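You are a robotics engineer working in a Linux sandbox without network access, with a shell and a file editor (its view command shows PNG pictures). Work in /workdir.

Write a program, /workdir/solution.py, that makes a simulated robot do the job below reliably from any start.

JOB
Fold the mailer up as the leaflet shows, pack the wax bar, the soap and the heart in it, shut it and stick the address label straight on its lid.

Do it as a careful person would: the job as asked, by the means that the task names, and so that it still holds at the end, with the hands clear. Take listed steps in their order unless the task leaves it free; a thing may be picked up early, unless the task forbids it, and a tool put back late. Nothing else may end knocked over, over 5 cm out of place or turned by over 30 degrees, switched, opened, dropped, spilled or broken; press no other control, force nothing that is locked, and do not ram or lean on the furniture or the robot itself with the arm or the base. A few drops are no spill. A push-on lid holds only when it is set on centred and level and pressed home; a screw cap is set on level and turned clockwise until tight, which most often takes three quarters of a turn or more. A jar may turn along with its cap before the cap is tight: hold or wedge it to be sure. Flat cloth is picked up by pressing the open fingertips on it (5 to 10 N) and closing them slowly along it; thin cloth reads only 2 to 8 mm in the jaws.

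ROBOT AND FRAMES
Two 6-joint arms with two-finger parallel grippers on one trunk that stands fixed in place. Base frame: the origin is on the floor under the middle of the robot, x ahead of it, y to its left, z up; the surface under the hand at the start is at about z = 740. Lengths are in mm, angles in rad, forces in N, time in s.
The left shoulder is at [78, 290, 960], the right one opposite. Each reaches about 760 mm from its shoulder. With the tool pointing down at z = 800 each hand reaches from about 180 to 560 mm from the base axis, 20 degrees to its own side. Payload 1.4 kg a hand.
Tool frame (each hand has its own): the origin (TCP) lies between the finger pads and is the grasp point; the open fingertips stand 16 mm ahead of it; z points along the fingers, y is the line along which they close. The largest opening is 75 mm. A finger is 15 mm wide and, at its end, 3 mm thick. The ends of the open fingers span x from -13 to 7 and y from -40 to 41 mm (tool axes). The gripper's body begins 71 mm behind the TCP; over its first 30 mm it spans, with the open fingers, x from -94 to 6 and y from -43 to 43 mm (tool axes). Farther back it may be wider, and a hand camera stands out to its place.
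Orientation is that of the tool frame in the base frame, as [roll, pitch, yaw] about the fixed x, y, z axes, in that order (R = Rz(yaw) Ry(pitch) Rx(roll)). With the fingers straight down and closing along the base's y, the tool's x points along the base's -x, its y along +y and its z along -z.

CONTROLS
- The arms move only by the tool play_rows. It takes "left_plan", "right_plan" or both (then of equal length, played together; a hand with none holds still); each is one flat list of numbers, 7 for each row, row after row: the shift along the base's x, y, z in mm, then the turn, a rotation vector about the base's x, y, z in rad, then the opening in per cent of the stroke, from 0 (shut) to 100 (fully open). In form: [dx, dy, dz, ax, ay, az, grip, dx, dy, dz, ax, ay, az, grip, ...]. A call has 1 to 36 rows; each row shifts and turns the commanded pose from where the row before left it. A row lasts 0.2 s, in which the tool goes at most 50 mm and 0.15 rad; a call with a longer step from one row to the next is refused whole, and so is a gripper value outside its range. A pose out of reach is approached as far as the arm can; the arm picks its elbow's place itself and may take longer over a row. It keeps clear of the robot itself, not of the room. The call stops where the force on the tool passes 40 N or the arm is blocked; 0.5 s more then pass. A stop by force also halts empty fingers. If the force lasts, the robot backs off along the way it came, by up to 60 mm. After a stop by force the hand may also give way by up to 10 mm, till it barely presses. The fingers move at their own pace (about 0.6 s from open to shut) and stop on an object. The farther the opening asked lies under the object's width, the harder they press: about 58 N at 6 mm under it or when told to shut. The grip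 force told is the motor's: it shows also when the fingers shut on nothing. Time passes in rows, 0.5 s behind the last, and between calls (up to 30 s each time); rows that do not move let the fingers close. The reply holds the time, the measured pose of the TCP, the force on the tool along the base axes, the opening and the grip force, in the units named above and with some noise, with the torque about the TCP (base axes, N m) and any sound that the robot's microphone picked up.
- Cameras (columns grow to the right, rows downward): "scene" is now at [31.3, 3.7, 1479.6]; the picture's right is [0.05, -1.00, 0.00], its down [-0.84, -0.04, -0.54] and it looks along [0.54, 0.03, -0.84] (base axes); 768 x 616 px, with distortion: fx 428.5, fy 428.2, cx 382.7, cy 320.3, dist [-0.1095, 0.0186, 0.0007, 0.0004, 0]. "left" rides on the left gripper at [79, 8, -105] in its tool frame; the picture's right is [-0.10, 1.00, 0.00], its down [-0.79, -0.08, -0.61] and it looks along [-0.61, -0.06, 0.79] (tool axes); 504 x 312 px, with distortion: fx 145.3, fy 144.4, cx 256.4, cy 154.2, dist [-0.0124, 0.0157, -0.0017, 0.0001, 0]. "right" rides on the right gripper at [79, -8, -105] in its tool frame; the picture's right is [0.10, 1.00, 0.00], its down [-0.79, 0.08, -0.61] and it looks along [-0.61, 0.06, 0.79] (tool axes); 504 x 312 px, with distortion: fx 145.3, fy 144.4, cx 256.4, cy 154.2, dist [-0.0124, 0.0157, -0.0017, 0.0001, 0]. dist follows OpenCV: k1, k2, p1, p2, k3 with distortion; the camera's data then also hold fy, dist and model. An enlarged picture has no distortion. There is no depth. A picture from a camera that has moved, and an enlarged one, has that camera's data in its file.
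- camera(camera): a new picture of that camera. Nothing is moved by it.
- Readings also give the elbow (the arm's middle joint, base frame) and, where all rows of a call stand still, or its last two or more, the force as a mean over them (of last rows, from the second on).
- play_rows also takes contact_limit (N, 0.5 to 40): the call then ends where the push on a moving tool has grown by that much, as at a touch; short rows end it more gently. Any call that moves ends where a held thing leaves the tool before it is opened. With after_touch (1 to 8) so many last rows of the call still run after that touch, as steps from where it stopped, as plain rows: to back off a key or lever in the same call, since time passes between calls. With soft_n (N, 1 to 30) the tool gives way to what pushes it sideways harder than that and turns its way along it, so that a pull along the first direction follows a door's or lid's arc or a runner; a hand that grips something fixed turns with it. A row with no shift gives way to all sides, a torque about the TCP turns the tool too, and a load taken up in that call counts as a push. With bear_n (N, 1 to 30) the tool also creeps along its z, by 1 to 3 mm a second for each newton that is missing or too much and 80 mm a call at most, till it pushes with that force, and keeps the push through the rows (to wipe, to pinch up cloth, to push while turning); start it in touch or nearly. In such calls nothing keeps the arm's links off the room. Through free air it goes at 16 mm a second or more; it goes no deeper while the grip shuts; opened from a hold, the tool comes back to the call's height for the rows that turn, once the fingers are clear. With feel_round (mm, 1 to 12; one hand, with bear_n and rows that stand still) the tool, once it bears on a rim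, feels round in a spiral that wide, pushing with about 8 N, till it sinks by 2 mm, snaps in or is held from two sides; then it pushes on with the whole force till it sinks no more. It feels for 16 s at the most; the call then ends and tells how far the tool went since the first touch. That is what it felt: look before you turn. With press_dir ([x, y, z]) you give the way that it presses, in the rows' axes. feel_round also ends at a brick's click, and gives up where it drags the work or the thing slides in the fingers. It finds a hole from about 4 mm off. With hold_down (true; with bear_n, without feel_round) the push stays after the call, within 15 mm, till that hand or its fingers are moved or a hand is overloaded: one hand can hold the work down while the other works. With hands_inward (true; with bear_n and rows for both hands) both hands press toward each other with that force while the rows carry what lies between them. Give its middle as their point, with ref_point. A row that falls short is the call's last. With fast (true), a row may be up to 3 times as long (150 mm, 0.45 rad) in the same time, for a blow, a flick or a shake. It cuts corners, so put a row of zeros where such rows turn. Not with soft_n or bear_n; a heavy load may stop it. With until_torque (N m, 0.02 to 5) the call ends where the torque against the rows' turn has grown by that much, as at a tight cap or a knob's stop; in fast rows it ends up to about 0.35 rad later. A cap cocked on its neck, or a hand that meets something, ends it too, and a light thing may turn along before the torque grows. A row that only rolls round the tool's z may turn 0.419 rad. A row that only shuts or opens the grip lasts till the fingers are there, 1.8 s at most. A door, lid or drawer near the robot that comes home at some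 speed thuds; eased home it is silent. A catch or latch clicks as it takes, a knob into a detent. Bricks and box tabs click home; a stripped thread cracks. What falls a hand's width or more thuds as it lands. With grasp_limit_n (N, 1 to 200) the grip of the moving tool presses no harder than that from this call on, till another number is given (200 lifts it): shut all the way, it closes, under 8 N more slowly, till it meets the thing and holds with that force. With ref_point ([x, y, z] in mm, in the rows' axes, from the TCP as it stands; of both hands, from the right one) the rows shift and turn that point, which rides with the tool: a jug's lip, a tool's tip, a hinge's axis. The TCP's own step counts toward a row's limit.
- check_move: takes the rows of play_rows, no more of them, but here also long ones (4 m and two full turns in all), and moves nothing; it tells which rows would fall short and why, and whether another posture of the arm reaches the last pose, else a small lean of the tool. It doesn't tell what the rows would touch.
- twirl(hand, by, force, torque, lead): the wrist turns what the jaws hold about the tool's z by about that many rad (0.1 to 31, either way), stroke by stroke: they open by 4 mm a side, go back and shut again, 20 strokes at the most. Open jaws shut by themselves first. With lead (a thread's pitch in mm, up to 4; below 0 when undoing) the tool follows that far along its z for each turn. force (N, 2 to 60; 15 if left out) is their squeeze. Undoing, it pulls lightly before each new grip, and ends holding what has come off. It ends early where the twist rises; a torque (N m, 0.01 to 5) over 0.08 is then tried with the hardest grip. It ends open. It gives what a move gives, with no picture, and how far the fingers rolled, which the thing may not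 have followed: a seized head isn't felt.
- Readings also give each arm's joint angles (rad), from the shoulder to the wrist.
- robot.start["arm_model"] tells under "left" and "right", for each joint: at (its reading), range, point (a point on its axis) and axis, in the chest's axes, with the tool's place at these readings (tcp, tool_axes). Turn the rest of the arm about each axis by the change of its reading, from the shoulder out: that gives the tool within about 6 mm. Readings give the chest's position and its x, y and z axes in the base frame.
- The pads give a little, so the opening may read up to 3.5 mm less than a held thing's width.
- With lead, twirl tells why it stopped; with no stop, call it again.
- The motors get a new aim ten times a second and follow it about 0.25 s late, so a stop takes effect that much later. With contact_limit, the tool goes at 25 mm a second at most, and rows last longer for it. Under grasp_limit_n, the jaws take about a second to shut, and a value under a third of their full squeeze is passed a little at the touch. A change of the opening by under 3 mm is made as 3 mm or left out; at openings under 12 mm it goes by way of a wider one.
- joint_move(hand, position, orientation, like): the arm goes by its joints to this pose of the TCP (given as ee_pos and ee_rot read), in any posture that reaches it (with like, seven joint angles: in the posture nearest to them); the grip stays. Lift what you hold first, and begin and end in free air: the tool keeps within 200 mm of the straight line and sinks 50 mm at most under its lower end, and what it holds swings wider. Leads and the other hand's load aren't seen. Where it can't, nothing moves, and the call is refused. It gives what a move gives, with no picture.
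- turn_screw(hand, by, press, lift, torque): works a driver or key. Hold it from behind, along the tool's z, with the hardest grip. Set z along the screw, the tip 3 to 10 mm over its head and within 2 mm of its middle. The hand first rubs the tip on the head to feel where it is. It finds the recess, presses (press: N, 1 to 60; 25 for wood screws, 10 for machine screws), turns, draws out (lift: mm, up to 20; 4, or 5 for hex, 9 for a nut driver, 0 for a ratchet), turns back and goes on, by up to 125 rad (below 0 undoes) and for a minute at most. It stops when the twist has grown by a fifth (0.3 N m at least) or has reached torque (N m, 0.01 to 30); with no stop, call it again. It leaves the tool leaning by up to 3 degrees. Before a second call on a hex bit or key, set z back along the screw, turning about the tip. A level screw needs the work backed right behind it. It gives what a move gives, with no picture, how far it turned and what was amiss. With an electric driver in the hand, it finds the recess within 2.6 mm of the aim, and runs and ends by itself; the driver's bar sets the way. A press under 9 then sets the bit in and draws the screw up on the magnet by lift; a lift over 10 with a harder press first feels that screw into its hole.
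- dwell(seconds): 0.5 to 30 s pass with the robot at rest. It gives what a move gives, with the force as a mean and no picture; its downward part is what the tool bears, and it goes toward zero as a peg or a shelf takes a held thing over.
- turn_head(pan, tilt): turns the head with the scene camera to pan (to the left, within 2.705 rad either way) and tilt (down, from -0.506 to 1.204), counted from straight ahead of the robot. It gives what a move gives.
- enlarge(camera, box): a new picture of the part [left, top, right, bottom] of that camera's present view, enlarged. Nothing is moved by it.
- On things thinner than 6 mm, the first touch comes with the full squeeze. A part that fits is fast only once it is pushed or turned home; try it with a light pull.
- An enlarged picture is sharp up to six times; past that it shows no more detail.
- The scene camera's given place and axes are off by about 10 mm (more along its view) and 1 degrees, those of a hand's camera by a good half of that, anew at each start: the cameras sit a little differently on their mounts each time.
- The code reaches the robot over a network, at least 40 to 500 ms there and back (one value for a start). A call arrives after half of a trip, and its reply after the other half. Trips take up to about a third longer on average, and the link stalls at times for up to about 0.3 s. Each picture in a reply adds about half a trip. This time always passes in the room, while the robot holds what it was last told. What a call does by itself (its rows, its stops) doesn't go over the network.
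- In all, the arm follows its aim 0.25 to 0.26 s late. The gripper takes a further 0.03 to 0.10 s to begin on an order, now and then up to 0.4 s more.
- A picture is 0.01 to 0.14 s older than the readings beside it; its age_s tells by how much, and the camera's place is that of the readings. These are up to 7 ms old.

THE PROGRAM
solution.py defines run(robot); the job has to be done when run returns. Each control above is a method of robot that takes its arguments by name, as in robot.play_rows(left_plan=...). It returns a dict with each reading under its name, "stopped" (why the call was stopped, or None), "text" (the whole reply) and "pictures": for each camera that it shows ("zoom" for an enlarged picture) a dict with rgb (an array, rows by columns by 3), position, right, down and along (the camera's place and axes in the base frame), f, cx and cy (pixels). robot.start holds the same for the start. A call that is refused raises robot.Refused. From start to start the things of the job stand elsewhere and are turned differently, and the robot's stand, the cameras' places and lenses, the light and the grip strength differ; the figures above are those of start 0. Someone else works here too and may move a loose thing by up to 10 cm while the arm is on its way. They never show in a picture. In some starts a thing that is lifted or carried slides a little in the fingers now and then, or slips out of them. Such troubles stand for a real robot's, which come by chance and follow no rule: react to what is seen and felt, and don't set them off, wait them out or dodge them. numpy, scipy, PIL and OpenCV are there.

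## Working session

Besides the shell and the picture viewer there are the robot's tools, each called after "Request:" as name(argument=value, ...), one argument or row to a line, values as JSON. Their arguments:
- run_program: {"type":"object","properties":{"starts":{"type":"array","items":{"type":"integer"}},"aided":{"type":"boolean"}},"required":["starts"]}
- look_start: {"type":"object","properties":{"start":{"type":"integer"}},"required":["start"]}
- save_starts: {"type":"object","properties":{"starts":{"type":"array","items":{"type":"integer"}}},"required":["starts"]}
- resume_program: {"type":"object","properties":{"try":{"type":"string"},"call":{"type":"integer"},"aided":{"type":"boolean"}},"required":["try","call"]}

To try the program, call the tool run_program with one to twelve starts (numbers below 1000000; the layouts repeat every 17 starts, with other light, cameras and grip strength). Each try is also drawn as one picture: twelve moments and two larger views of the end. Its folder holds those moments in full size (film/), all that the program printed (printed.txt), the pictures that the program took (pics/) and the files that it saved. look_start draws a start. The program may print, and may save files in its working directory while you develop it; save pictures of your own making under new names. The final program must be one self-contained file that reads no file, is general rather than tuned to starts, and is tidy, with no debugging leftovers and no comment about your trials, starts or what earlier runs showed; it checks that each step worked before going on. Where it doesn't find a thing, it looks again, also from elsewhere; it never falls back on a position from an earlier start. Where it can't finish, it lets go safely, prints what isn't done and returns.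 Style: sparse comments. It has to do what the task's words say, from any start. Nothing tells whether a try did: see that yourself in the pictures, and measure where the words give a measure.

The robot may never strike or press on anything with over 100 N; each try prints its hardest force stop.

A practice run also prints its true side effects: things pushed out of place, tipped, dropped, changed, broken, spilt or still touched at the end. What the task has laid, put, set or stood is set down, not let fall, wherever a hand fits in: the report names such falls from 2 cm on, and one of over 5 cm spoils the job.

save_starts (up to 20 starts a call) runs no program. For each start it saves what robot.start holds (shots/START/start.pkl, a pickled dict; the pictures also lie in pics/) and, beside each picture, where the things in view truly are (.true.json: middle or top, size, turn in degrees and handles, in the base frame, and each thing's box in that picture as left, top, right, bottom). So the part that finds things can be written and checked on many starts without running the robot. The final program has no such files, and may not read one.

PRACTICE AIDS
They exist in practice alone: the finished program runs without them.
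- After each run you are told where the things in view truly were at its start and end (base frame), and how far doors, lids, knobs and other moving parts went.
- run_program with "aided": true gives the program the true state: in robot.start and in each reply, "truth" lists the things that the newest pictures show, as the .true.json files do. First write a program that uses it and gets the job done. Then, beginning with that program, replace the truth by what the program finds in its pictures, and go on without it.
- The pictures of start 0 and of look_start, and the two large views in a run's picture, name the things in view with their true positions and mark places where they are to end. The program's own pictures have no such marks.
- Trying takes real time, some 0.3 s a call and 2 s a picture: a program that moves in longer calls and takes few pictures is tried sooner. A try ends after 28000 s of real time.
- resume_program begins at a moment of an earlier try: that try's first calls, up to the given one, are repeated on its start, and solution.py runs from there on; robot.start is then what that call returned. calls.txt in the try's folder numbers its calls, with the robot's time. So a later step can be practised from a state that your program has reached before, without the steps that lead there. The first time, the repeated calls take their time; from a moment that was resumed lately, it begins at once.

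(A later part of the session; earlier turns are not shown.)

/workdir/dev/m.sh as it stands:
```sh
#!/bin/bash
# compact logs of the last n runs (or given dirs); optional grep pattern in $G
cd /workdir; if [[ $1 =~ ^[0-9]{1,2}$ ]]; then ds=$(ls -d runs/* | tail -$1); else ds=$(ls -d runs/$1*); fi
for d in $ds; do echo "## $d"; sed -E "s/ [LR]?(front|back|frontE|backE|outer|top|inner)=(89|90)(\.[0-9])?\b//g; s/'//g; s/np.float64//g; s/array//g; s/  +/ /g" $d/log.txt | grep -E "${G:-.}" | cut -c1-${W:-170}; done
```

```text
truly, at the end (base frame, mm): mailer middle [427.0, 30.0, 741.0], turned -61.0 degrees; mailer inside top [431.0, 32.0, 743.0], turned -61.0 degrees; heart middle [429.0, 45.0, 751.0], turned 119.0 degrees; address label middle [439.0, 10.0, 804.0], turned -61.0 degrees; label feeder middle [544.0, -389.0, 777.0], turned -93.0 degrees; mailer left wall top middle [382.0, 114.0, 804.0], turned to 92.0 degrees (shut 90.0, open 0.0); mailer left outer wall middle [380.0, 117.0, 773.0], turned to 89.6 degrees (shut 90.0, open 0.0); mailer left back ear middle [410.0, 129.0, 771.0], turned to 89.5 degrees (shut 90.0, open 0.0); mailer left inner wall middle [383.0, 110.0, 773.0], turned to 87.3 degrees (shut 90.0, open 0.0); mailer left lid wing middle [386.0, 107.0, 779.0], turned to 89.0 degrees (shut 90.0, open 0.0); mailer left front ear middle [353.0, 98.0, 772.0], turned to 89.5 degrees (shut 90.0, open 0.0)
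truly, parts that move: mailer front wall turns from 90 (shut) to 0 (open) degrees: 0 at the start, 0 to 135.8 on the way, 89.2 at the end; mailer right front ear turns from 90 (shut) to 0 (open) degrees: -0 at the start, -2.7 to 162.4 on the way, 89.5 at the end; mailer left front ear turns from 90 (shut) to 0 (open) degrees: -0 at the start, -2.7 to 163.1 on the way, 89.5 at the end; mailer left outer wall turns from 90 (shut) to 0 (open) degrees: -0 at the start, -0 to 90.6 on the way, 89.6 at the end; mailer left back ear turns from 90 (shut) to 0 (open) degrees: 0 at the start, -22.9 to 162.9 on the way, 89.5 at the end; mailer left lid wing turns from 90 (shut) to 0 (open) degrees: 0 at the start, -1.8 to 150.4 on the way, 89 at the end; mailer left wall top turns from 90 (shut) to 0 (open) degrees: 0 at the start, 0 to 93.2 on the way, 92 at the end; mailer left inner wall turns from 90 (shut) to 0 (open) degrees: 0 at the start, 0 to 110 on the way, 87.3 at the end
Trouble: the back wall doesn't stay up
Trouble: the back wall doesn't stay up
Trouble: the back wall doesn't stay up

start 26: the program ran to its end; ended at 1174 s after 616 calls; force stops 0; side effects: none; picture: runs/078_start26/film.png
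truly, at the start (base frame, mm): mailer middle [396.0, -49.0, 741.0], turned -78.0 degrees; wax bar middle [411.0, 388.0, 748.0], turned -70.0 degrees; mailer inside top [400.0, -48.0, 743.0], turned -78.0 degrees; soap middle [561.0, 380.0, 748.0], turned -51.0 degrees; heart middle [442.0, 232.0, 748.0], turned -10.0 degrees; address label middle [577.0, -362.0, 815.0], turned -81.0 degrees; mailer front wall middle [307.0, -67.0, 741.0], turned to 0.0 degrees (shut 90.0, open 0.0); mailer right front ear middle [334.0, -186.0, 741.0], turned to -0.0 degrees (shut 90.0, open 0.0); mailer right outer wall middle [423.0, -176.0, 741.0], turned to -0.0 degrees (shut 90.0, open 0.0); mailer left inner wall middle [354.0, 146.0, 741.0], turned to 0.0 degrees (shut 90.0, open 0.0); mailer right wall top middle [430.0, -210.0, 741.0], turned to 0.0 degrees (shut 90.0, open 0.0); mailer left front ear middle [283.0, 51.0, 741.0], turned to -0.0 degrees (shut 90.0, open 0.0); mailer left wall top middle [361.0, 113.0, 741.0], turned to 0.0 degrees (shut 90.0, open 0.0); mailer back wall middle [484.0, -30.0, 741.0], turned to -0.0 degrees (shut 90.0, open 0.0); mailer left outer wall middle [368.0, 79.0, 741.0], turned to -0.0 degrees (shut 90.0, open 0.0); mailer right inner wall middle [437.0, -243.0, 741.0], turned to 0.0 degrees (shut 90.0, open 0.0)
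truly, at the end (base frame, mm): mailer middle [430.0, 43.0, 741.0], turned -60.0 degrees; mailer inside top [434.0, 45.0, 743.0], turned -60.0 degrees; soap middle [450.0, 1.0, 751.0], turned 30.0 degrees; heart middle [436.0, 52.0, 751.0], turned 122.0 degrees; address label middle [440.0, 28.0, 804.0], turned -61.0 degrees; mailer left wall top middle [383.0, 126.0, 804.0], turned to 91.0 degrees (shut 90.0, open 0.0); mailer left outer wall middle [382.0, 129.0, 773.0], turned to 89.6 degrees (shut 90.0, open 0.0); mailer left back ear middle [411.0, 142.0, 771.0], turned to 89.5 degrees (shut 90.0, open 0.0); mailer left inner wall middle [385.0, 122.0, 773.0], turned to 88.3 degrees (shut 90.0, open 0.0); mailer left lid wing middle [388.0, 119.0, 779.0], turned to 89.1 degrees (shut 90.0, open 0.0); mailer left front ear middle [354.0, 109.0, 772.0], turned to 89.5 degrees (shut 90.0, open 0.0); label feeder middle [617.0, -355.0, 777.0], turned -81.0 degrees
truly, parts that move: mailer front wall turns from 90 (shut) to 0 (open) degrees: 0 at the start, 0 to 136.4 on the way, 89.2 at the end; mailer right front ear turns from 90 (shut) to 0 (open) degrees: -0 at the start, -3.7 to 160.8 on the way, 89.5 at the end; mailer right outer wall turns from 90 (shut) to 0 (open) degrees: -0 at the start, -0 to 90.4 on the way, 89.6 at the end; mailer left inner wall turns from 90 (shut) to 0 (open) degrees: 0 at the start, 0 to 107.9 on the way, 88.3 at the end; mailer right wall top turns from 90 (shut) to 0 (open) degrees: 0 at the start, 0 to 99.6 on the way, 91.9 at the end; mailer left front ear turns from 90 (shut) to 0 (open) degrees: -0 at the start, -3.7 to 164.3 on the way, 89.5 at the end; mailer left wall top turns from 90 (shut) to 0 (open) degrees: 0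 at the start, 0 to 96.8 on the way, 91 at the end; mailer back wall turns from 90 (shut) to 0 (open) degrees: -0 at the start, -0 to 149.1 on the way, 91.2 at the end

start 27: the program ran to its end; ended at 1175 s after 653 calls; force stops 0; side effects: none; picture: runs/078_start27/film.png
truly, at the start (base frame, mm): mailer middle [456.0, -146.0, 741.0], turned 42.0 degrees; wax bar middle [503.0, 406.0, 748.0], turned -159.0 degrees; mailer inside top [453.0, -143.0, 743.0], turned 42.0 degrees; soap middle [525.0, 119.0, 748.0], turned -34.0 degrees; heart middle [564.0, 238.0, 748.0], turned -161.0 degrees; address label middle [437.0, -408.0, 815.0], turned -79.0 degrees; mailer left back ear middle [306.0, -160.0, 741.0], turned to 0.0 degrees (shut 90.0, open 0.0); mailer left lid wing middle [254.0, -85.0, 741.0], turned to 0.0 degrees (shut 90.0, open 0.0); mailer back wall middle [396.0, -78.0, 741.0], turned to -0.0 degrees (shut 90.0, open 0.0); mailer lid middle [337.0, -12.0, 741.0], turned to -0.0 degrees (shut 90.0, open 0.0); mailer left outer wall middle [359.0, -233.0, 741.0], turned to -0.0 degrees (shut 90.0, open 0.0); mailer tuck flap middle [280.0, 52.0, 741.0], turned to -0.0 degrees (shut 90.0, open 0.0); mailer left wall top middle [333.0, -256.0, 741.0], turned to 0.0 degrees (shut 90.0, open 0.0); mailer left inner wall middle [307.0, -279.0, 741.0], turned to 0.0 degrees (shut 90.0, open 0.0); mailer right lid wing middle [418.0, 62.0, 741.0], turned to 0.0 degrees (shut 90.0, open 0.0); mailer right back ear middle [487.0, 1.0, 741.0], turned to 0.0 degrees (shut 90.0, open 0.0)
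truly, at the end (base frame, mm): mailer middle [412.0, 48.0, 741.0], turned -61.0 degrees; mailer inside top [415.0, 50.0, 743.0], turned -61.0 degrees; soap middle [442.0, 1.0, 751.0], turned 31.0 degrees; heart middle [401.0, 41.0, 751.0], turned -62.0 degrees; address label middle [422.0, 34.0, 804.0], turned -61.0 degrees; label feeder middle [477.0, -400.0, 777.0], turned -79.0 degrees; mailer left wall top middle [365.0, 131.0, 805.0], turned to 89.8 degrees (shut 90.0, open 0.0); mailer left outer wall middle [364.0, 134.0, 773.0], turned to 89.6 degrees (shut 90.0, open 0.0); mailer left back ear middle [393.0, 147.0, 771.0], turned to 89.5 degrees (shut 90.0, open 0.0); mailer left inner wall middle [367.0, 128.0, 774.0], turned to 89.6 degrees (shut 90.0, open 0.0); mailer left lid wing middle [370.0, 125.0, 779.0], turned to 89.1 degrees (shut 90.0, open 0.0); mailer left front ear middle [336.0, 115.0, 772.0], turned to 89.5 degrees (shut 90.0, open 0.0)
truly, parts that move: mailer left back ear turns from 90 (shut) to 0 (open) degrees: 0 at the start, -28.1 to 161.1 on the way, 89.5 at the end; mailer left lid wing turns from 90 (shut) to 0 (open) degrees: 0 at the start, -0.3 to 153.4 on the way, 89.1 at the end; mailer back wall turns from 90 (shut) to 0 (open) degrees: -0 at the start, -0 to 147.2 on the way, 91.1 at the end; mailer lid turns from 90 (shut) to 0 (open) degrees: -0 at the start, -3.5 to 91.2 on the way, 91.2 at the end; mailer left outer wall turns from 90 (shut) to 0 (open) degrees: -0 at the start, -0 to 90.7 on the way, 89.6 at the end; mailer tuck flap turns from 90 (shut) to 0 (open) degrees: -0 at the start, -0.5 to 122.9 on the way, 88.4 at the end; mailer left wall top turns from 90 (shut) to 0 (open) degrees: 0 at the start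, 0 to 91 on the way, 89.8 at the end; mailer left inner wall turns from 90 (shut) to 0 (open) degrees: 0 at the start, 0 to 111.4 on the way, 89.6 at the end

start 30: the program ran to its end; ended at 1175 s after 622 calls; force stops 0; side effects: none; picture: runs/078_start30/film.png
truly, at the start (base frame, mm): mailer middle [370.0, -96.0, 741.0], turned -71.0 degrees; wax bar middle [414.0, 265.0, 748.0], turned -58.0 degrees; mailer inside top [374.0, -95.0, 743.0], turned -71.0 degrees; soap middle [477.0, 155.0, 748.0], turned 21.0 degrees; heart middle [550.0, 289.0, 748.0], turned 126.0 degrees; address label middle [563.0, -370.0, 815.0], turned -72.0 degrees; mailer front wall middle [285.0, -125.0, 741.0], turned to 0.0 degrees (shut 90.0, open 0.0); mailer right front ear middle [325.0, -239.0, 741.0], turned to -0.0 degrees (shut 90.0, open 0.0); mailer right outer wall middle [412.0, -219.0, 741.0], turned to -0.0 degrees (shut 90.0, open 0.0); mailer left front ear middle [247.0, -10.0, 741.0], turned to -0.0 degrees (shut 90.0, open 0.0); mailer right wall top middle [423.0, -252.0, 741.0], turned to 0.0 degrees (shut 90.0, open 0.0); mailer left outer wall middle [329.0, 27.0, 741.0], turned to -0.0 degrees (shut 90.0, open 0.0); mailer back wall middle [456.0, -67.0, 741.0], turned to -0.0 degrees (shut 90.0, open 0.0); mailer right inner wall middle [434.0, -284.0, 741.0], turned to 0.0 degrees (shut 90.0, open 0.0); mailer right back ear middle [494.0, -182.0, 741.0], turned to 0.0 degrees (shut 90.0, open 0.0); mailer left wall top middle [317.0, 60.0, 741.0], turned to 0.0 degrees (shut 90.0, open 0.0)
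truly, at the end (base frame, mm): mailer middle [414.0, 48.0, 741.0], turned -59.0 degrees; wax bar middle [387.0, 92.0, 751.0], turned 27.0 degrees; mailer inside top [418.0, 50.0, 743.0], turned -59.0 degrees; soap middle [443.0, 1.0, 751.0], turned 35.0 degrees; heart middle [419.0, 58.0, 751.0], turned 124.0 degrees; address label middle [424.0, 32.0, 804.0], turned -59.0 degrees; mailer left wall top middle [365.0, 130.0, 804.0], turned to 90.7 degrees (shut 90.0, open 0.0); mailer left outer wall middle [364.0, 133.0, 773.0], turned to 89.6 degrees (shut 90.0, open 0.0); mailer left back ear middle [393.0, 146.0, 771.0], turned to 89.5 degrees (shut 90.0, open 0.0); mailer left inner wall middle [367.0, 127.0, 773.0], turned to 88.6 degrees (shut 90.0, open 0.0); mailer left lid wing middle [370.0, 124.0, 779.0], turned to 89.1 degrees (shut 90.0, open 0.0); mailer left front ear middle [337.0, 113.0, 772.0], turned to 89.5 degrees (shut 90.0, open 0.0); label feeder middle [602.0, -358.0, 777.0], turned -72.0 degrees
truly, parts that move: mailer front wall turns from 90 (shut) to 0 (open) degrees: 0 at the start, 0 to 137.3 on the way, 89.3 at the end; mailer right front ear turns from 90 (shut) to 0 (open) degrees: -0 at the start, -5.1 to 163.3 on the way, 89.5 at the end; mailer right outer wall turns from 90 (shut) to 0 (open) degrees: -0 at the start, -0 to 90.4 on the way, 89.6 at the end; mailer left front ear turns from 90 (shut) to 0 (open) degrees: -0 at the start, -5.1 to 168.7 on the way, 89.5 at the end; mailer right wall top turns from 90 (shut) to 0 (open) degrees: 0 at the start, 0 to 99.5 on the way, 91.1 at the end; mailer left outer wall turns from 90 (shut) to 0 (open) degrees: -0 at the start, -0 to 90.7 on the way, 89.6 at the end; mailer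 back wall turns from 90 (shut) to 0 (open) degrees: -0 at the start, -0 to 150.4 on the way, 91.1 at the end; mailer right inner wall turns from 90 (shut) to 0 (open) degrees: 0 at the start, 0 to 104.5 on the way, 88.2 at the end

start 50: the program ran to its end; ended at 1176 s after 613 calls; force stops 0; side effects: none; picture: runs/078_start50/film.png
truly, at the start (base frame, mm): mailer middle [440.0, -240.0, 741.0], turned 32.0 degrees; wax bar middle [362.0, 147.0, 748.0], turned -152.0 degrees; mailer inside top [438.0, -236.0, 743.0], turned 32.0 degrees; soap middle [234.0, 158.0, 748.0], turned 97.0 degrees; heart middle [501.0, 98.0, 748.0], turned -107.0 degrees; address label middle [459.0, -469.0, 815.0], turned -84.0 degrees; mailer left back ear middle [290.0, -227.0, 741.0], turned to 0.0 degrees (shut 90.0, open 0.0); mailer left lid wing middle [252.0, -144.0, 741.0], turned to 0.0 degrees (shut 90.0, open 0.0); mailer back wall middle [393.0, -163.0, 741.0], turned to -0.0 degrees (shut 90.0, open 0.0); mailer lid middle [346.0, -87.0, 741.0], turned to -0.0 degrees (shut 90.0, open 0.0); mailer left outer wall middle [330.0, -308.0, 741.0], turned to -0.0 degrees (shut 90.0, open 0.0); mailer left wall top middle [300.0, -326.0, 741.0], turned to 0.0 degrees (shut 90.0, open 0.0); mailer left inner wall middle [271.0, -344.0, 741.0], turned to 0.0 degrees (shut 90.0, open 0.0); mailer tuck flap middle [301.0, -14.0, 741.0], turned to -0.0 degrees (shut 90.0, open 0.0); mailer left front ear middle [384.0, -379.0, 741.0], turned to -0.0 degrees (shut 90.0, open 0.0); mailer right lid wing middle [440.0, -29.0, 741.0], turned to 0.0 degrees (shut 90.0, open 0.0)
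truly, at the end (base frame, mm): mailer middle [430.0, 31.0, 741.0], turned -61.0 degrees; wax bar middle [404.0, 81.0, 751.0], turned -153.0 degrees; mailer inside top [434.0, 33.0, 743.0], turned -61.0 degrees; heart middle [422.0, 28.0, 751.0], turned -62.0 degrees; address label middle [439.0, 16.0, 804.0], turned -62.0 degrees; label feeder middle [500.0, -464.0, 777.0], turned -84.0 degrees; mailer left wall top middle [384.0, 114.0, 805.0], turned to 89.7 degrees (shut 90.0, open 0.0); mailer left outer wall middle [383.0, 117.0, 773.0], turned to 89.6 degrees (shut 90.0, open 0.0); mailer left back ear middle [412.0, 130.0, 771.0], turned to 89.5 degrees (shut 90.0, open 0.0); mailer left inner wall middle [386.0, 111.0, 774.0], turned to 89.7 degrees (shut 90.0, open 0.0); mailer left lid wing middle [388.0, 108.0, 779.0], turned to 89.1 degrees (shut 90.0, open 0.0); mailer left front ear middle [355.0, 98.0, 772.0], turned to 89.5 degrees (shut 90.0, open 0.0)
truly, parts that move: mailer left back ear turns from 90 (shut) to 0 (open) degrees: 0 at the start, -39.3 to 158.4 on the way, 89.5 at the end; mailer left lid wing turns from 90 (shut) to 0 (open) degrees: 0 at the start, -0.3 to 152.1 on the way, 89.1 at the end; mailer back wall turns from 90 (shut) to 0 (open) degrees: -0 at the start, -0 to 149.8 on the way, 91.2 at the end; mailer lid turns from 90 (shut) to 0 (open) degrees: -0 at the start, -3.6 to 91.2 on the way, 91.1 at the end; mailer left outer wall turns from 90 (shut) to 0 (open) degrees: -0 at the start, -0 to 90.7 on the way, 89.6 at the end; mailer left wall top turns from 90 (shut) to 0 (open) degrees: 0 at the start, 0 to 98.2 on the way, 89.7 at the end; mailer left inner wall turns from 90 (shut) to 0 (open) degrees: 0 at the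 start, 0 to 110.1 on the way, 89.7 at the end; mailer tuck flap turns from 90 (shut) to 0 (open) degrees: -0 at the start, -0.7 to 121.5 on the way, 88.5 at the end

start 36: the program ran to its end; ended at 1321 s after 663 calls; force stops 0; side effects: none; picture: runs/078_start36/film.png
truly, at the start (base frame, mm): mailer middle [341.0, -151.0, 741.0], turned -111.0 degrees; wax bar middle [430.0, 287.0, 748.0], turned 74.0 degrees; mailer inside top [344.0, -153.0, 743.0], turned -111.0 degrees; soap middle [629.0, 174.0, 748.0], turned 175.0 degrees; heart middle [536.0, 133.0, 748.0], turned -67.0 degrees; address label middle [305.0, -453.0, 815.0], turned -78.0 degrees; mailer right outer wall middle [294.0, -273.0, 741.0], turned to -0.0 degrees (shut 90.0, open 0.0); mailer back wall middle [425.0, -184.0, 741.0], turned to -0.0 degrees (shut 90.0, open 0.0); mailer right back ear middle [380.0, -296.0, 741.0], turned to 0.0 degrees (shut 90.0, open 0.0); mailer front wall middle [256.0, -119.0, 741.0], turned to 0.0 degrees (shut 90.0, open 0.0); mailer right wall top middle [281.0, -305.0, 741.0], turned to 0.0 degrees (shut 90.0, open 0.0); mailer right front ear middle [214.0, -232.0, 741.0], turned to -0.0 degrees (shut 90.0, open 0.0); mailer right inner wall middle [269.0, -337.0, 741.0], turned to 0.0 degrees (shut 90.0, open 0.0); mailer lid middle [508.0, -216.0, 741.0], turned to -0.0 degrees (shut 90.0, open 0.0); mailer left outer wall middle [387.0, -30.0, 741.0], turned to -0.0 degrees (shut 90.0, open 0.0); mailer right lid wing middle [469.0, -319.0, 741.0], turned to 0.0 degrees (shut 90.0, open 0.0)
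truly, at the end (base frame, mm): mailer middle [406.0, 43.0, 741.0], turned -60.0 degrees; wax bar middle [384.0, 91.0, 751.0], turned 24.0 degrees; mailer inside top [409.0, 45.0, 743.0], turned -60.0 degrees; soap middle [427.0, 5.0, 751.0], turned -149.0 degrees; heart middle [394.0, 44.0, 751.0], turned -60.0 degrees; address label middle [418.0, 31.0, 804.0], turned -60.0 degrees; label feeder middle [345.0, -445.0, 777.0], turned -78.0 degrees; mailer left wall top middle [359.0, 126.0, 805.0], turned to 89.9 degrees (shut 90.0, open 0.0); mailer left outer wall middle [357.0, 129.0, 773.0], turned to 89.6 degrees (shut 90.0, open 0.0); mailer left back ear middle [387.0, 142.0, 771.0], turned to 89.5 degrees (shut 90.0, open 0.0); mailer left inner wall middle [360.0, 123.0, 774.0], turned to 89.5 degrees (shut 90.0, open 0.0); mailer left lid wing middle [363.0, 120.0, 779.0], turned to 89.1 degrees (shut 90.0, open 0.0); mailer left front ear middle [330.0, 110.0, 772.0], turned to 89.5 degrees (shut 90.0, open 0.0)
truly, parts that move: mailer right outer wall turns from 90 (shut) to 0 (open) degrees: -0 at the start, -0 to 90.4 on the way, 89.6 at the end; mailer back wall turns from 90 (shut) to 0 (open) degrees: -0 at the start, -0 to 151.7 on the way, 91.2 at the end; mailer right back ear turns from 90 (shut) to 0 (open) degrees: 0 at the start, -46.8 to 156 on the way, 89.5 at the end; mailer front wall turns from 90 (shut) to 0 (open) degrees: 0 at the start, 0 to 135.9 on the way, 89.2 at the end; mailer right wall top turns from 90 (shut) to 0 (open) degrees: 0 at the start, 0 to 99.4 on the way, 91.6 at the end; mailer right front ear turns from 90 (shut) to 0 (open) degrees: -0 at the start, -2.9 to 165 on the way, 89.5 at the end; mailer right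 inner wall turns from 90 (shut) to 0 (open) degrees: 0 at the start, 0 to 102 on the way, 87.8 at the end; mailer lid turns from 90 (shut) to 0 (open) degrees: -0 at the start, -6 to 91.2 on the way, 91.1 at the end
Trouble: the label is not in the fingers
Trouble: the label is not in the fingers

start 38: the program ran to its end; ended at 1148 s after 601 calls; force stops 0; side effects: none; picture: runs/078_start38/film.png
truly, at the start (base frame, mm): mailer middle [386.0, -65.0, 741.0], turned -15.0 degrees; wax bar middle [228.0, 449.0, 748.0], turned -87.0 degrees; mailer inside top [387.0, -61.0, 743.0], turned -15.0 degrees; soap middle [506.0, 306.0, 748.0], turned 0.0 degrees; heart middle [272.0, 282.0, 748.0], turned 176.0 degrees; address label middle [385.0, -379.0, 815.0], turned -63.0 degrees; mailer front wall middle [364.0, -153.0, 741.0], turned to 0.0 degrees (shut 90.0, open 0.0); mailer tuck flap middle [453.0, 191.0, 741.0], turned to -0.0 degrees (shut 90.0, open 0.0); mailer left front ear middle [247.0, -121.0, 741.0], turned to -0.0 degrees (shut 90.0, open 0.0); mailer left outer wall middle [261.0, -33.0, 741.0], turned to -0.0 degrees (shut 90.0, open 0.0); mailer left lid wing middle [325.0, 137.0, 741.0], turned to 0.0 degrees (shut 90.0, open 0.0); mailer left wall top middle [227.0, -24.0, 741.0], turned to 0.0 degrees (shut 90.0, open 0.0); mailer lid middle [431.0, 108.0, 741.0], turned to -0.0 degrees (shut 90.0, open 0.0); mailer back wall middle [409.0, 23.0, 741.0], turned to -0.0 degrees (shut 90.0, open 0.0); mailer left back ear middle [291.0, 51.0, 741.0], turned to 0.0 degrees (shut 90.0, open 0.0); mailer left inner wall middle [194.0, -15.0, 741.0], turned to 0.0 degrees (shut 90.0, open 0.0)
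truly, at the end (base frame, mm): mailer middle [427.0, 48.0, 741.0], turned -59.0 degrees; wax bar middle [398.0, 97.0, 751.0], turned -150.0 degrees; mailer inside top [430.0, 50.0, 743.0], turned -59.0 degrees; soap middle [461.0, 2.0, 751.0], turned 36.0 degrees; heart middle [436.0, 55.0, 751.0], turned 125.0 degrees; address label middle [444.0, 37.0, 804.0], turned -59.0 degrees; label feeder middle [422.0, -361.0, 777.0], turned -63.0 degrees; mailer left wall top middle [378.0, 130.0, 805.0], turned to 90.3 degrees (shut 90.0, open 0.0); mailer left outer wall middle [376.0, 132.0, 773.0], turned to 89.6 degrees (shut 90.0, open 0.0); mailer left back ear middle [406.0, 146.0, 771.0], turned to 89.5 degrees (shut 90.0, open 0.0); mailer left inner wall middle [380.0, 126.0, 773.0], turned to 89.0 degrees (shut 90.0, open 0.0); mailer left lid wing middle [383.0, 123.0, 779.0], turned to 89.1 degrees (shut 90.0, open 0.0); mailer left front ear middle [350.0, 112.0, 772.0], turned to 89.5 degrees (shut 90.0, open 0.0)
truly, parts that move: mailer front wall turns from 90 (shut) to 0 (open) degrees: 0 at the start, 0 to 137 on the way, 89.3 at the end; mailer tuck flap turns from 90 (shut) to 0 (open) degrees: -0 at the start, -0.4 to 119.6 on the way, 88.4 at the end; mailer left front ear turns from 90 (shut) to 0 (open) degrees: -0 at the start, -4.6 to 166 on the way, 89.5 at the end; mailer left outer wall turns from 90 (shut) to 0 (open) degrees: -0 at the start, -0 to 90.6 on the way, 89.6 at the end; mailer left lid wing turns from 90 (shut) to 0 (open) degrees: 0 at the start, -0.3 to 151.1 on the way, 89.1 at the end; mailer left wall top turns from 90 (shut) to 0 (open) degrees: 0 at the start, 0 to 98 on the way, 90.3 at the end; mailer lid turns from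 90 (shut) to 0 (open) degrees: -0 at the start, -3.6 to 91.2 on the way, 91.2 at the end; mailer back wall turns from 90 (shut) to 0 (open) degrees: -0 at the start, -0 to 149.6 on the way, 91.1 at the end

start 45: the program ran to its end; ended at 230 s after 124 calls; force stops 0; side effects: order melts on the floor; order melts was dropped, not set down; wax bar was let fall 71 cm into its place; picture: runs/078_start45/film.png
truly, at the start (base frame, mm): mailer middle [442.0, -164.0, 741.0], turned -46.0 degrees; wax bar middle [390.0, 103.0, 748.0], turned -86.0 degrees; mailer inside top [445.0, -162.0, 743.0], turned -46.0 degrees; soap middle [401.0, 226.0, 748.0], turned -3.0 degrees; heart middle [596.0, 194.0, 748.0], turned 133.0 degrees; address label middle [353.0, -448.0, 815.0], turned -78.0 degrees; mailer front wall middle [377.0, -227.0, 741.0], turned to 0.0 degrees (shut 90.0, open 0.0); mailer left front ear middle [294.0, -138.0, 741.0], turned to -0.0 degrees (shut 90.0, open 0.0); mailer left outer wall middle [352.0, -70.0, 741.0], turned to -0.0 degrees (shut 90.0, open 0.0); mailer left inner wall middle [304.0, -20.0, 741.0], turned to 0.0 degrees (shut 90.0, open 0.0); mailer left wall top middle [328.0, -45.0, 741.0], turned to 0.0 degrees (shut 90.0, open 0.0); mailer left back ear middle [423.0, -15.0, 741.0], turned to 0.0 degrees (shut 90.0, open 0.0); mailer right front ear middle [461.0, -314.0, 741.0], turned to -0.0 degrees (shut 90.0, open 0.0); mailer back wall middle [508.0, -102.0, 741.0], turned to -0.0 degrees (shut 90.0, open 0.0); mailer left lid wing middle [496.0, 40.0, 741.0], turned to 0.0 degrees (shut 90.0, open 0.0); mailer right outer wall middle [532.0, -258.0, 741.0], turned to -0.0 degrees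 (shut 90.0, open 0.0)
truly, at the end (base frame, mm): mailer middle [442.0, -164.0, 741.0], turned -46.0 degrees; mailer inside top [445.0, -162.0, 743.0], turned -46.0 degrees; soap middle [549.0, 472.0, 748.0], turned 19.0 degrees; heart middle [564.0, 371.0, 748.0], turned 96.0 degrees; address label middle [353.0, -448.0, 815.0], turned -78.0 degrees; label feeder middle [393.0, -439.0, 777.0], turned -78.0 degrees; mailer right front ear middle [461.0, -314.0, 741.0], turned to -0.0 degrees (shut 90.0, open 0.0); mailer front wall middle [377.0, -227.0, 741.0], turned to 0.0 degrees (shut 90.0, open 0.0); mailer left front ear middle [294.0, -138.0, 741.0], turned to -0.0 degrees (shut 90.0, open 0.0); mailer right outer wall middle [532.0, -258.0, 741.0], turned to -0.0 degrees (shut 90.0, open 0.0); mailer right wall top middle [556.0, -284.0, 741.0], turned to 0.0 degrees (shut 90.0, open 0.0); mailer right inner wall middle [579.0, -308.0, 741.0], turned to 0.0 degrees (shut 90.0, open 0.0)
truly, parts that move: mailer front wall turns from 90 (shut) to 0 (open) degrees: 0 at the start, 0 to 0 on the way, 0 at the end; mailer left front ear turns from 90 (shut) to 0 (open) degrees: -0 at the start, -0 to -0 on the way, -0 at the end; mailer left outer wall turns from 90 (shut) to 0 (open) degrees: -0 at the start, -0 to -0 on the way, -0 at the end; mailer left inner wall turns from 90 (shut) to 0 (open) degrees: 0 at the start, 0 to 0 on the way, 0 at the end; mailer left wall top turns from 90 (shut) to 0 (open) degrees: 0 at the start, 0 to 0 on the way, 0 at the end; mailer left back ear turns from 90 (shut) to 0 (open) degrees: 0 at the start, 0 to 0 on the way, 0 at the end; mailer right front ear turns from 90 (shut) to 0 (open) degrees: -0 at the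 start, -0 to -0 on the way, -0 at the end; mailer back wall turns from 90 (shut) to 0 (open) degrees: -0 at the start, -0 to -0 on the way, -0 at the end
Trouble: the wax bar is not to be seen
Trouble: the wax bar is not to be seen
Trouble: the wax bar is not to be seen
Trouble: the wax bar is not to be seen

start 49: the program ran to its end; ended at 1157 s after 609 calls; force stops 0; side effects: none; picture: runs/078_start49/film.png
truly, at the start (base frame, mm): mailer middle [478.0, -89.0, 741.0], turned -35.0 degrees; wax bar middle [375.0, 274.0, 748.0], turned 34.0 degrees; mailer inside top [481.0, -86.0, 743.0], turned -35.0 degrees; soap middle [558.0, 378.0, 748.0], turned 45.0 degrees; heart middle [648.0, 253.0, 748.0], turned 164.0 degrees; address label middle [412.0, -371.0, 815.0], turned -126.0 degrees; mailer left front ear middle [328.0, -92.0, 741.0], turned to -0.0 degrees (shut 90.0, open 0.0); mailer front wall middle [426.0, -163.0, 741.0], turned to 0.0 degrees (shut 90.0, open 0.0); mailer left outer wall middle [372.0, -14.0, 741.0], turned to 0.0 degrees (shut 90.0, open 0.0); mailer left wall top middle [344.0, 6.0, 741.0], turned to -0.0 degrees (shut 90.0, open 0.0); mailer left inner wall middle [316.0, 26.0, 741.0], turned to 0.0 degrees (shut 90.0, open 0.0); mailer left back ear middle [431.0, 54.0, 741.0], turned to 0.0 degrees (shut 90.0, open 0.0); mailer right front ear middle [526.0, -232.0, 741.0], turned to -0.0 degrees (shut 90.0, open 0.0); mailer back wall middle [531.0, -15.0, 741.0], turned to -0.0 degrees (shut 90.0, open 0.0); label feeder middle [446.0, -394.0, 777.0], turned -126.0 degrees; mailer right outer wall middle [584.0, -164.0, 741.0], turned to 0.0 degrees (shut 90.0, open 0.0)
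truly, at the end (base frame, mm): mailer middle [417.0, 49.0, 741.0], turned -59.0 degrees; mailer inside top [421.0, 51.0, 743.0], turned -59.0 degrees; soap middle [445.0, -1.0, 751.0], turned 30.0 degrees; heart middle [427.0, 55.0, 751.0], turned 123.0 degrees; address label middle [427.0, 28.0, 804.0], turned -60.0 degrees; label feeder middle [446.0, -394.0, 777.0], turned -126.0 degrees; mailer left wall top middle [369.0, 130.0, 804.0], turned to 90.8 degrees (shut 90.0, open 0.0); mailer left outer wall middle [367.0, 133.0, 773.0], turned to 89.6 degrees (shut 90.0, open 0.0); mailer left back ear middle [396.0, 147.0, 771.0], turned to 89.5 degrees (shut 90.0, open 0.0); mailer left inner wall middle [371.0, 127.0, 773.0], turned to 88.5 degrees (shut 90.0, open 0.0); mailer left lid wing middle [373.0, 124.0, 779.0], turned to 89.1 degrees (shut 90.0, open 0.0); mailer left front ear middle [340.0, 113.0, 772.0], turned to 89.5 degrees (shut 90.0, open 0.0)
truly, parts that move: mailer left front ear turns from 90 (shut) to 0 (open) degrees: -0 at the start, -0 to 163.2 on the way, 89.5 at the end; mailer front wall turns from 90 (shut) to 0 (open) degrees: 0 at the start, 0 to 126.9 on the way, 89.2 at the end; mailer left outer wall turns from 90 (shut) to 0 (open) degrees: 0 at the start, 0 to 90.6 on the way, 89.6 at the end; mailer left wall top turns from 90 (shut) to 0 (open) degrees: -0 at the start, -0 to 97.1 on the way, 90.8 at the end; mailer left inner wall turns from 90 (shut) to 0 (open) degrees: 0 at the start, 0 to 105 on the way, 88.5 at the end; mailer left back ear turns from 90 (shut) to 0 (open) degrees: 0 at the start, -51.5 to 157.9 on the way, 89.5 at the end; mailer right front ear turns from 90 (shut) to 0 (open) degrees: -0 at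 the start, -0 to 164.2 on the way, 89.5 at the end; mailer back wall turns from 90 (shut) to 0 (open) degrees: -0 at the start, -0 to 153 on the way, 91.2 at the end
```

```bash
cd /workdir; G='EXTRA 12|RETRY|FAILED|STOP|CATCH|LOWROOM|drawn|^lid [0-9]|on lid|pick|TEXT' dev/m.sh 078 | grep -v 'click\|held thing left' | cut -c1-150; for d in runs/078*; do echo $d $(grep '^packed' $d/log.txt | tail -1 | sed 's/np.float64//g; s/array//g'); done
```

```text
## runs/078_start17
EXTRA 12
 LOWROOM 21 left 0.0 [ 42. 66. 13. 80. 106. 30.]
528 drawn @=(420, 54, 741, -59, 0) L[45. 9.1 27.1] e[8. 1.8 8.4] f[ 0.2 0.5 -3.2] g0.0
537 drawn L[46.9 8. 26.3] e[9.9 0.8 7.6] f[-0.3 0.1 -2.7] g0.0
lid 81.46
RETRY the lid doesnt stay shut
RETRY the lid has sprung back half way
RETRY the lid has sprung back half way
RETRY the lid has sprung back half way
FAILED Traceback (most recent call last):
## runs/078_start20
 LOWROOM 21 left 0.0 [ 44. 66. 13. 82. 108. 35.]
lid 87.73
on lid 0.79 [20.7 0.5 64. ] -0.14
## runs/078_start22
pick failed 0.0
lid 86.16
on lid 0.79 [20.5 1.9 64. ] -0.38
## runs/078_start23
RETRY the back wall doesnt stay up
RETRY the back wall doesnt stay up
RETRY the back wall doesnt stay up
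 STOP 353 stopped in row 6 (left hand): the force on the tool passed its limit at 40 N (the readings are from after the stop); the commanded pose is n
608 drawn L[-39.8 9. 25.9] e[-2.8 1.7 7.2] f[ 0.8 1.2 -3.9] g0.0
lid 86.16
on lid 0.79 [23. -0.8 64. ] -0.66
## runs/078_start26
550 drawn L[-41.3 9.2 22.9] e[-4.3 1.9 4.3] f[ 0.1 1. -2.2] g0.0
lid 86.16
on lid 0.79 [17.4 0.2 64. ] -0.82
## runs/078_start27
EXTRA 12
579 drawn L[47.4 6.7 23.6] e[12.6 -0.5 4.9] f[-0.9 0.1 -1.4] g0.0
588 drawn L[45.7 6.6 23.2] e[10.9 -0.7 4.5] f[-0.2 0.3 -2. ] g0.0
lid 86.16
on lid 0.79 [17.8 0.7 64. ] -0.33
## runs/078_start30
EXTRA 12
555 drawn L[-37.1 6.2 23.3] e[-0.1 -1.1 4.7] f[ 0.3 0.8 -3.4] g0.0
lid 86.16
on lid 0.79 [18.6 -1.3 64. ] -0.6
## runs/078_start36
562 drawn L[-44.1 8.3 24.6] e[-7.1 1.1 6. ] f[ 0.5 0.8 -3.5] g0.0
lid 86.16
RETRY the label is not in the fingers
RETRY the label is not in the fingers
on lid 0.79 [16.7 3.5 64. ] -0.15
## runs/078_start38
lid 84.6
on lid 0.79 [18.4 7.4 64. ] -0.77
## runs/078_start45
EXTRA 12
 LOWROOM 21 left 0.0 [ 45. 66. 13. 79. 110. 28.]
 TEXT 76 heard: thud
 LOWROOM 85 left 0.04 [41. 57. 19. 86. 99. 17.]
 LOWROOM 85 left -0.05 [45. 61. 13. 87. 99. 21.]
RETRY the wax bar is not to be seen
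 LOWROOM 87 left -0.06 [46. 60. 14. 87. 99. 21.]
 LOWROOM 87 left -0.12 [ 46. 57. 13. 90. 100. 21.]
 LOWROOM 87 left -0.2 [46. 55. 13. 92. 99. 21.]
 LOWROOM 87 left -0.32 [46. 54. 13. 94. 99. 21.]
 LOWROOM 88 left 0.03 [41. 50. 18. 86. 99. 19.]
 LOWROOM 97 left 0.04 [41. 57. 19. 86. 99. 17.]
 LOWROOM 97 left -0.05 [45. 61. 13. 87. 99. 21.]
RETRY the wax bar is not to be seen
 LOWROOM 99 left -0.07 [46. 59. 13. 88. 99. 21.]
 LOWROOM 99 left -0.1 [46. 57. 13. 90. 99. 21.]
 LOWROOM 99 left -0.18 [46. 55. 13. 91. 99. 21.]
 LOWROOM 99 left -0.3 [46. 53. 13. 93. 99. 21.]
 LOWROOM 100 left 0.03 [41. 50. 18. 86. 99. 20.]
 LOWROOM 109 left 0.04 [41. 57. 19. 86. 99. 17.]
 LOWROOM 109 left -0.05 [45. 61. 13. 87. 99. 21.]
RETRY the wax bar is not to be seen
 LOWROOM 111 left -0.07 [46. 59. 13. 88. 99. 21.]
 LOWROOM 111 left -0.11 [46. 57. 13. 90. 99. 21.]
 LOWROOM 111 left -0.19 [46. 56. 13. 92. 99. 21.]
 LOWROOM 111 left -0.3 [46. 54. 13. 93. 99. 21.]
 LOWROOM 112 left 0.03 [41. 51. 18. 86. 99. 19.]
 LOWROOM 121 left 0.04 [41. 57. 19. 86. 99. 17.]
 LOWROOM 121 left -0.05 [45. 61. 13. 87. 99. 21.]
RETRY the wax bar is not to be seen
 LOWROOM 123 left 0.05 [46. 59. 17. 85. 99. 21.]
 LOWROOM 123 left -0.08 [46. 59. 13. 88. 99. 21.]
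 LOWROOM 123 left -0.11 [46. 57. 13. 90. 99. 21.]
 LOWROOM 123 left -0.19 [46. 56. 13. 92. 99. 21.]
 LOWROOM 123 left -0.31 [46. 54. 13. 94. 99. 21.]
 LOWROOM 124 left 0.03 [41. 51. 18. 86. 99. 19.]
FAILED Traceback (most recent call last):
## runs/078_start49
 LOWROOM 23 left 0.0 [ 40. 67. 14. 85. 107. 30.]
pick failed 0.0
lid 86.16
on lid 0.79 [22.5 -3.7 64. ] -1.82
## runs/078_start50
lid 86.16
on lid 0.79 [17.6 -0.8 64. ] -0.88
runs/078_start17 packed {'wax bar': (478, ([-54.1, 6.5])), 'soap': (446, ([63.4, -1.1])), 'heart': (344, ([4.2, 4.1]))}
runs/078_start20 packed {'wax bar': (563, ([-54.8, 8.3])), 'soap': (519, ([56.2, 1. ])), 'heart': (339, ([-0.7, -6.8]))}
runs/078_start22 packed {'wax bar': (553, ([-56.3, 7.7])), 'soap': (529, ([47.4, 0.7])), 'heart': (359, ([-3.2, 8.7]))}
runs/078_start23 packed {'wax bar': (539, ([-57.4, 8.6])), 'soap': (504, ([40.8, -0.8])), 'heart': (356, ([-12.4, 4. ]))}
runs/078_start26 packed {'wax bar': (539, ([-52.2, 8.2])), 'soap': (485, ([44.4, -2.1])), 'heart': (363, ([-4.8, 4.1]))}
runs/078_start27 packed {'wax bar': (566, ([-54.8, 7.3])), 'soap': (559, ([54.3, 2.2])), 'heart': (330, ([ 2.5, -5.8]))}
runs/078_start30 packed {'wax bar': (495, ([-52.7, 6.1])), 'soap': (503, ([53.3, -0.5])), 'heart': (348, ([-6.6, 4.4]))}
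runs/078_start36 packed {'wax bar': (562, ([-52.8, 7.7])), 'soap': (511, ([45.6, -0.8])), 'heart': (351, ([-5. , -4.3]))}
runs/078_start38 packed {'wax bar': (495, ([-56. , 7.5])), 'soap': (560, ([53.9, 3.1])), 'heart': (353, ([-1.4, 7.3]))}
runs/078_start45
runs/078_start49 packed {'wax bar': (550, ([-57.6, 7.7])), 'soap': (496, ([53.9, -0.1])), 'heart': (346, ([-0.9, 7.4]))}
runs/078_start50 packed {'wax bar': (523, ([-56. , 6.6])), 'soap': (509, ([55.7, -0.8])), 'heart': (342, ([-0.9, -2.7]))}
```

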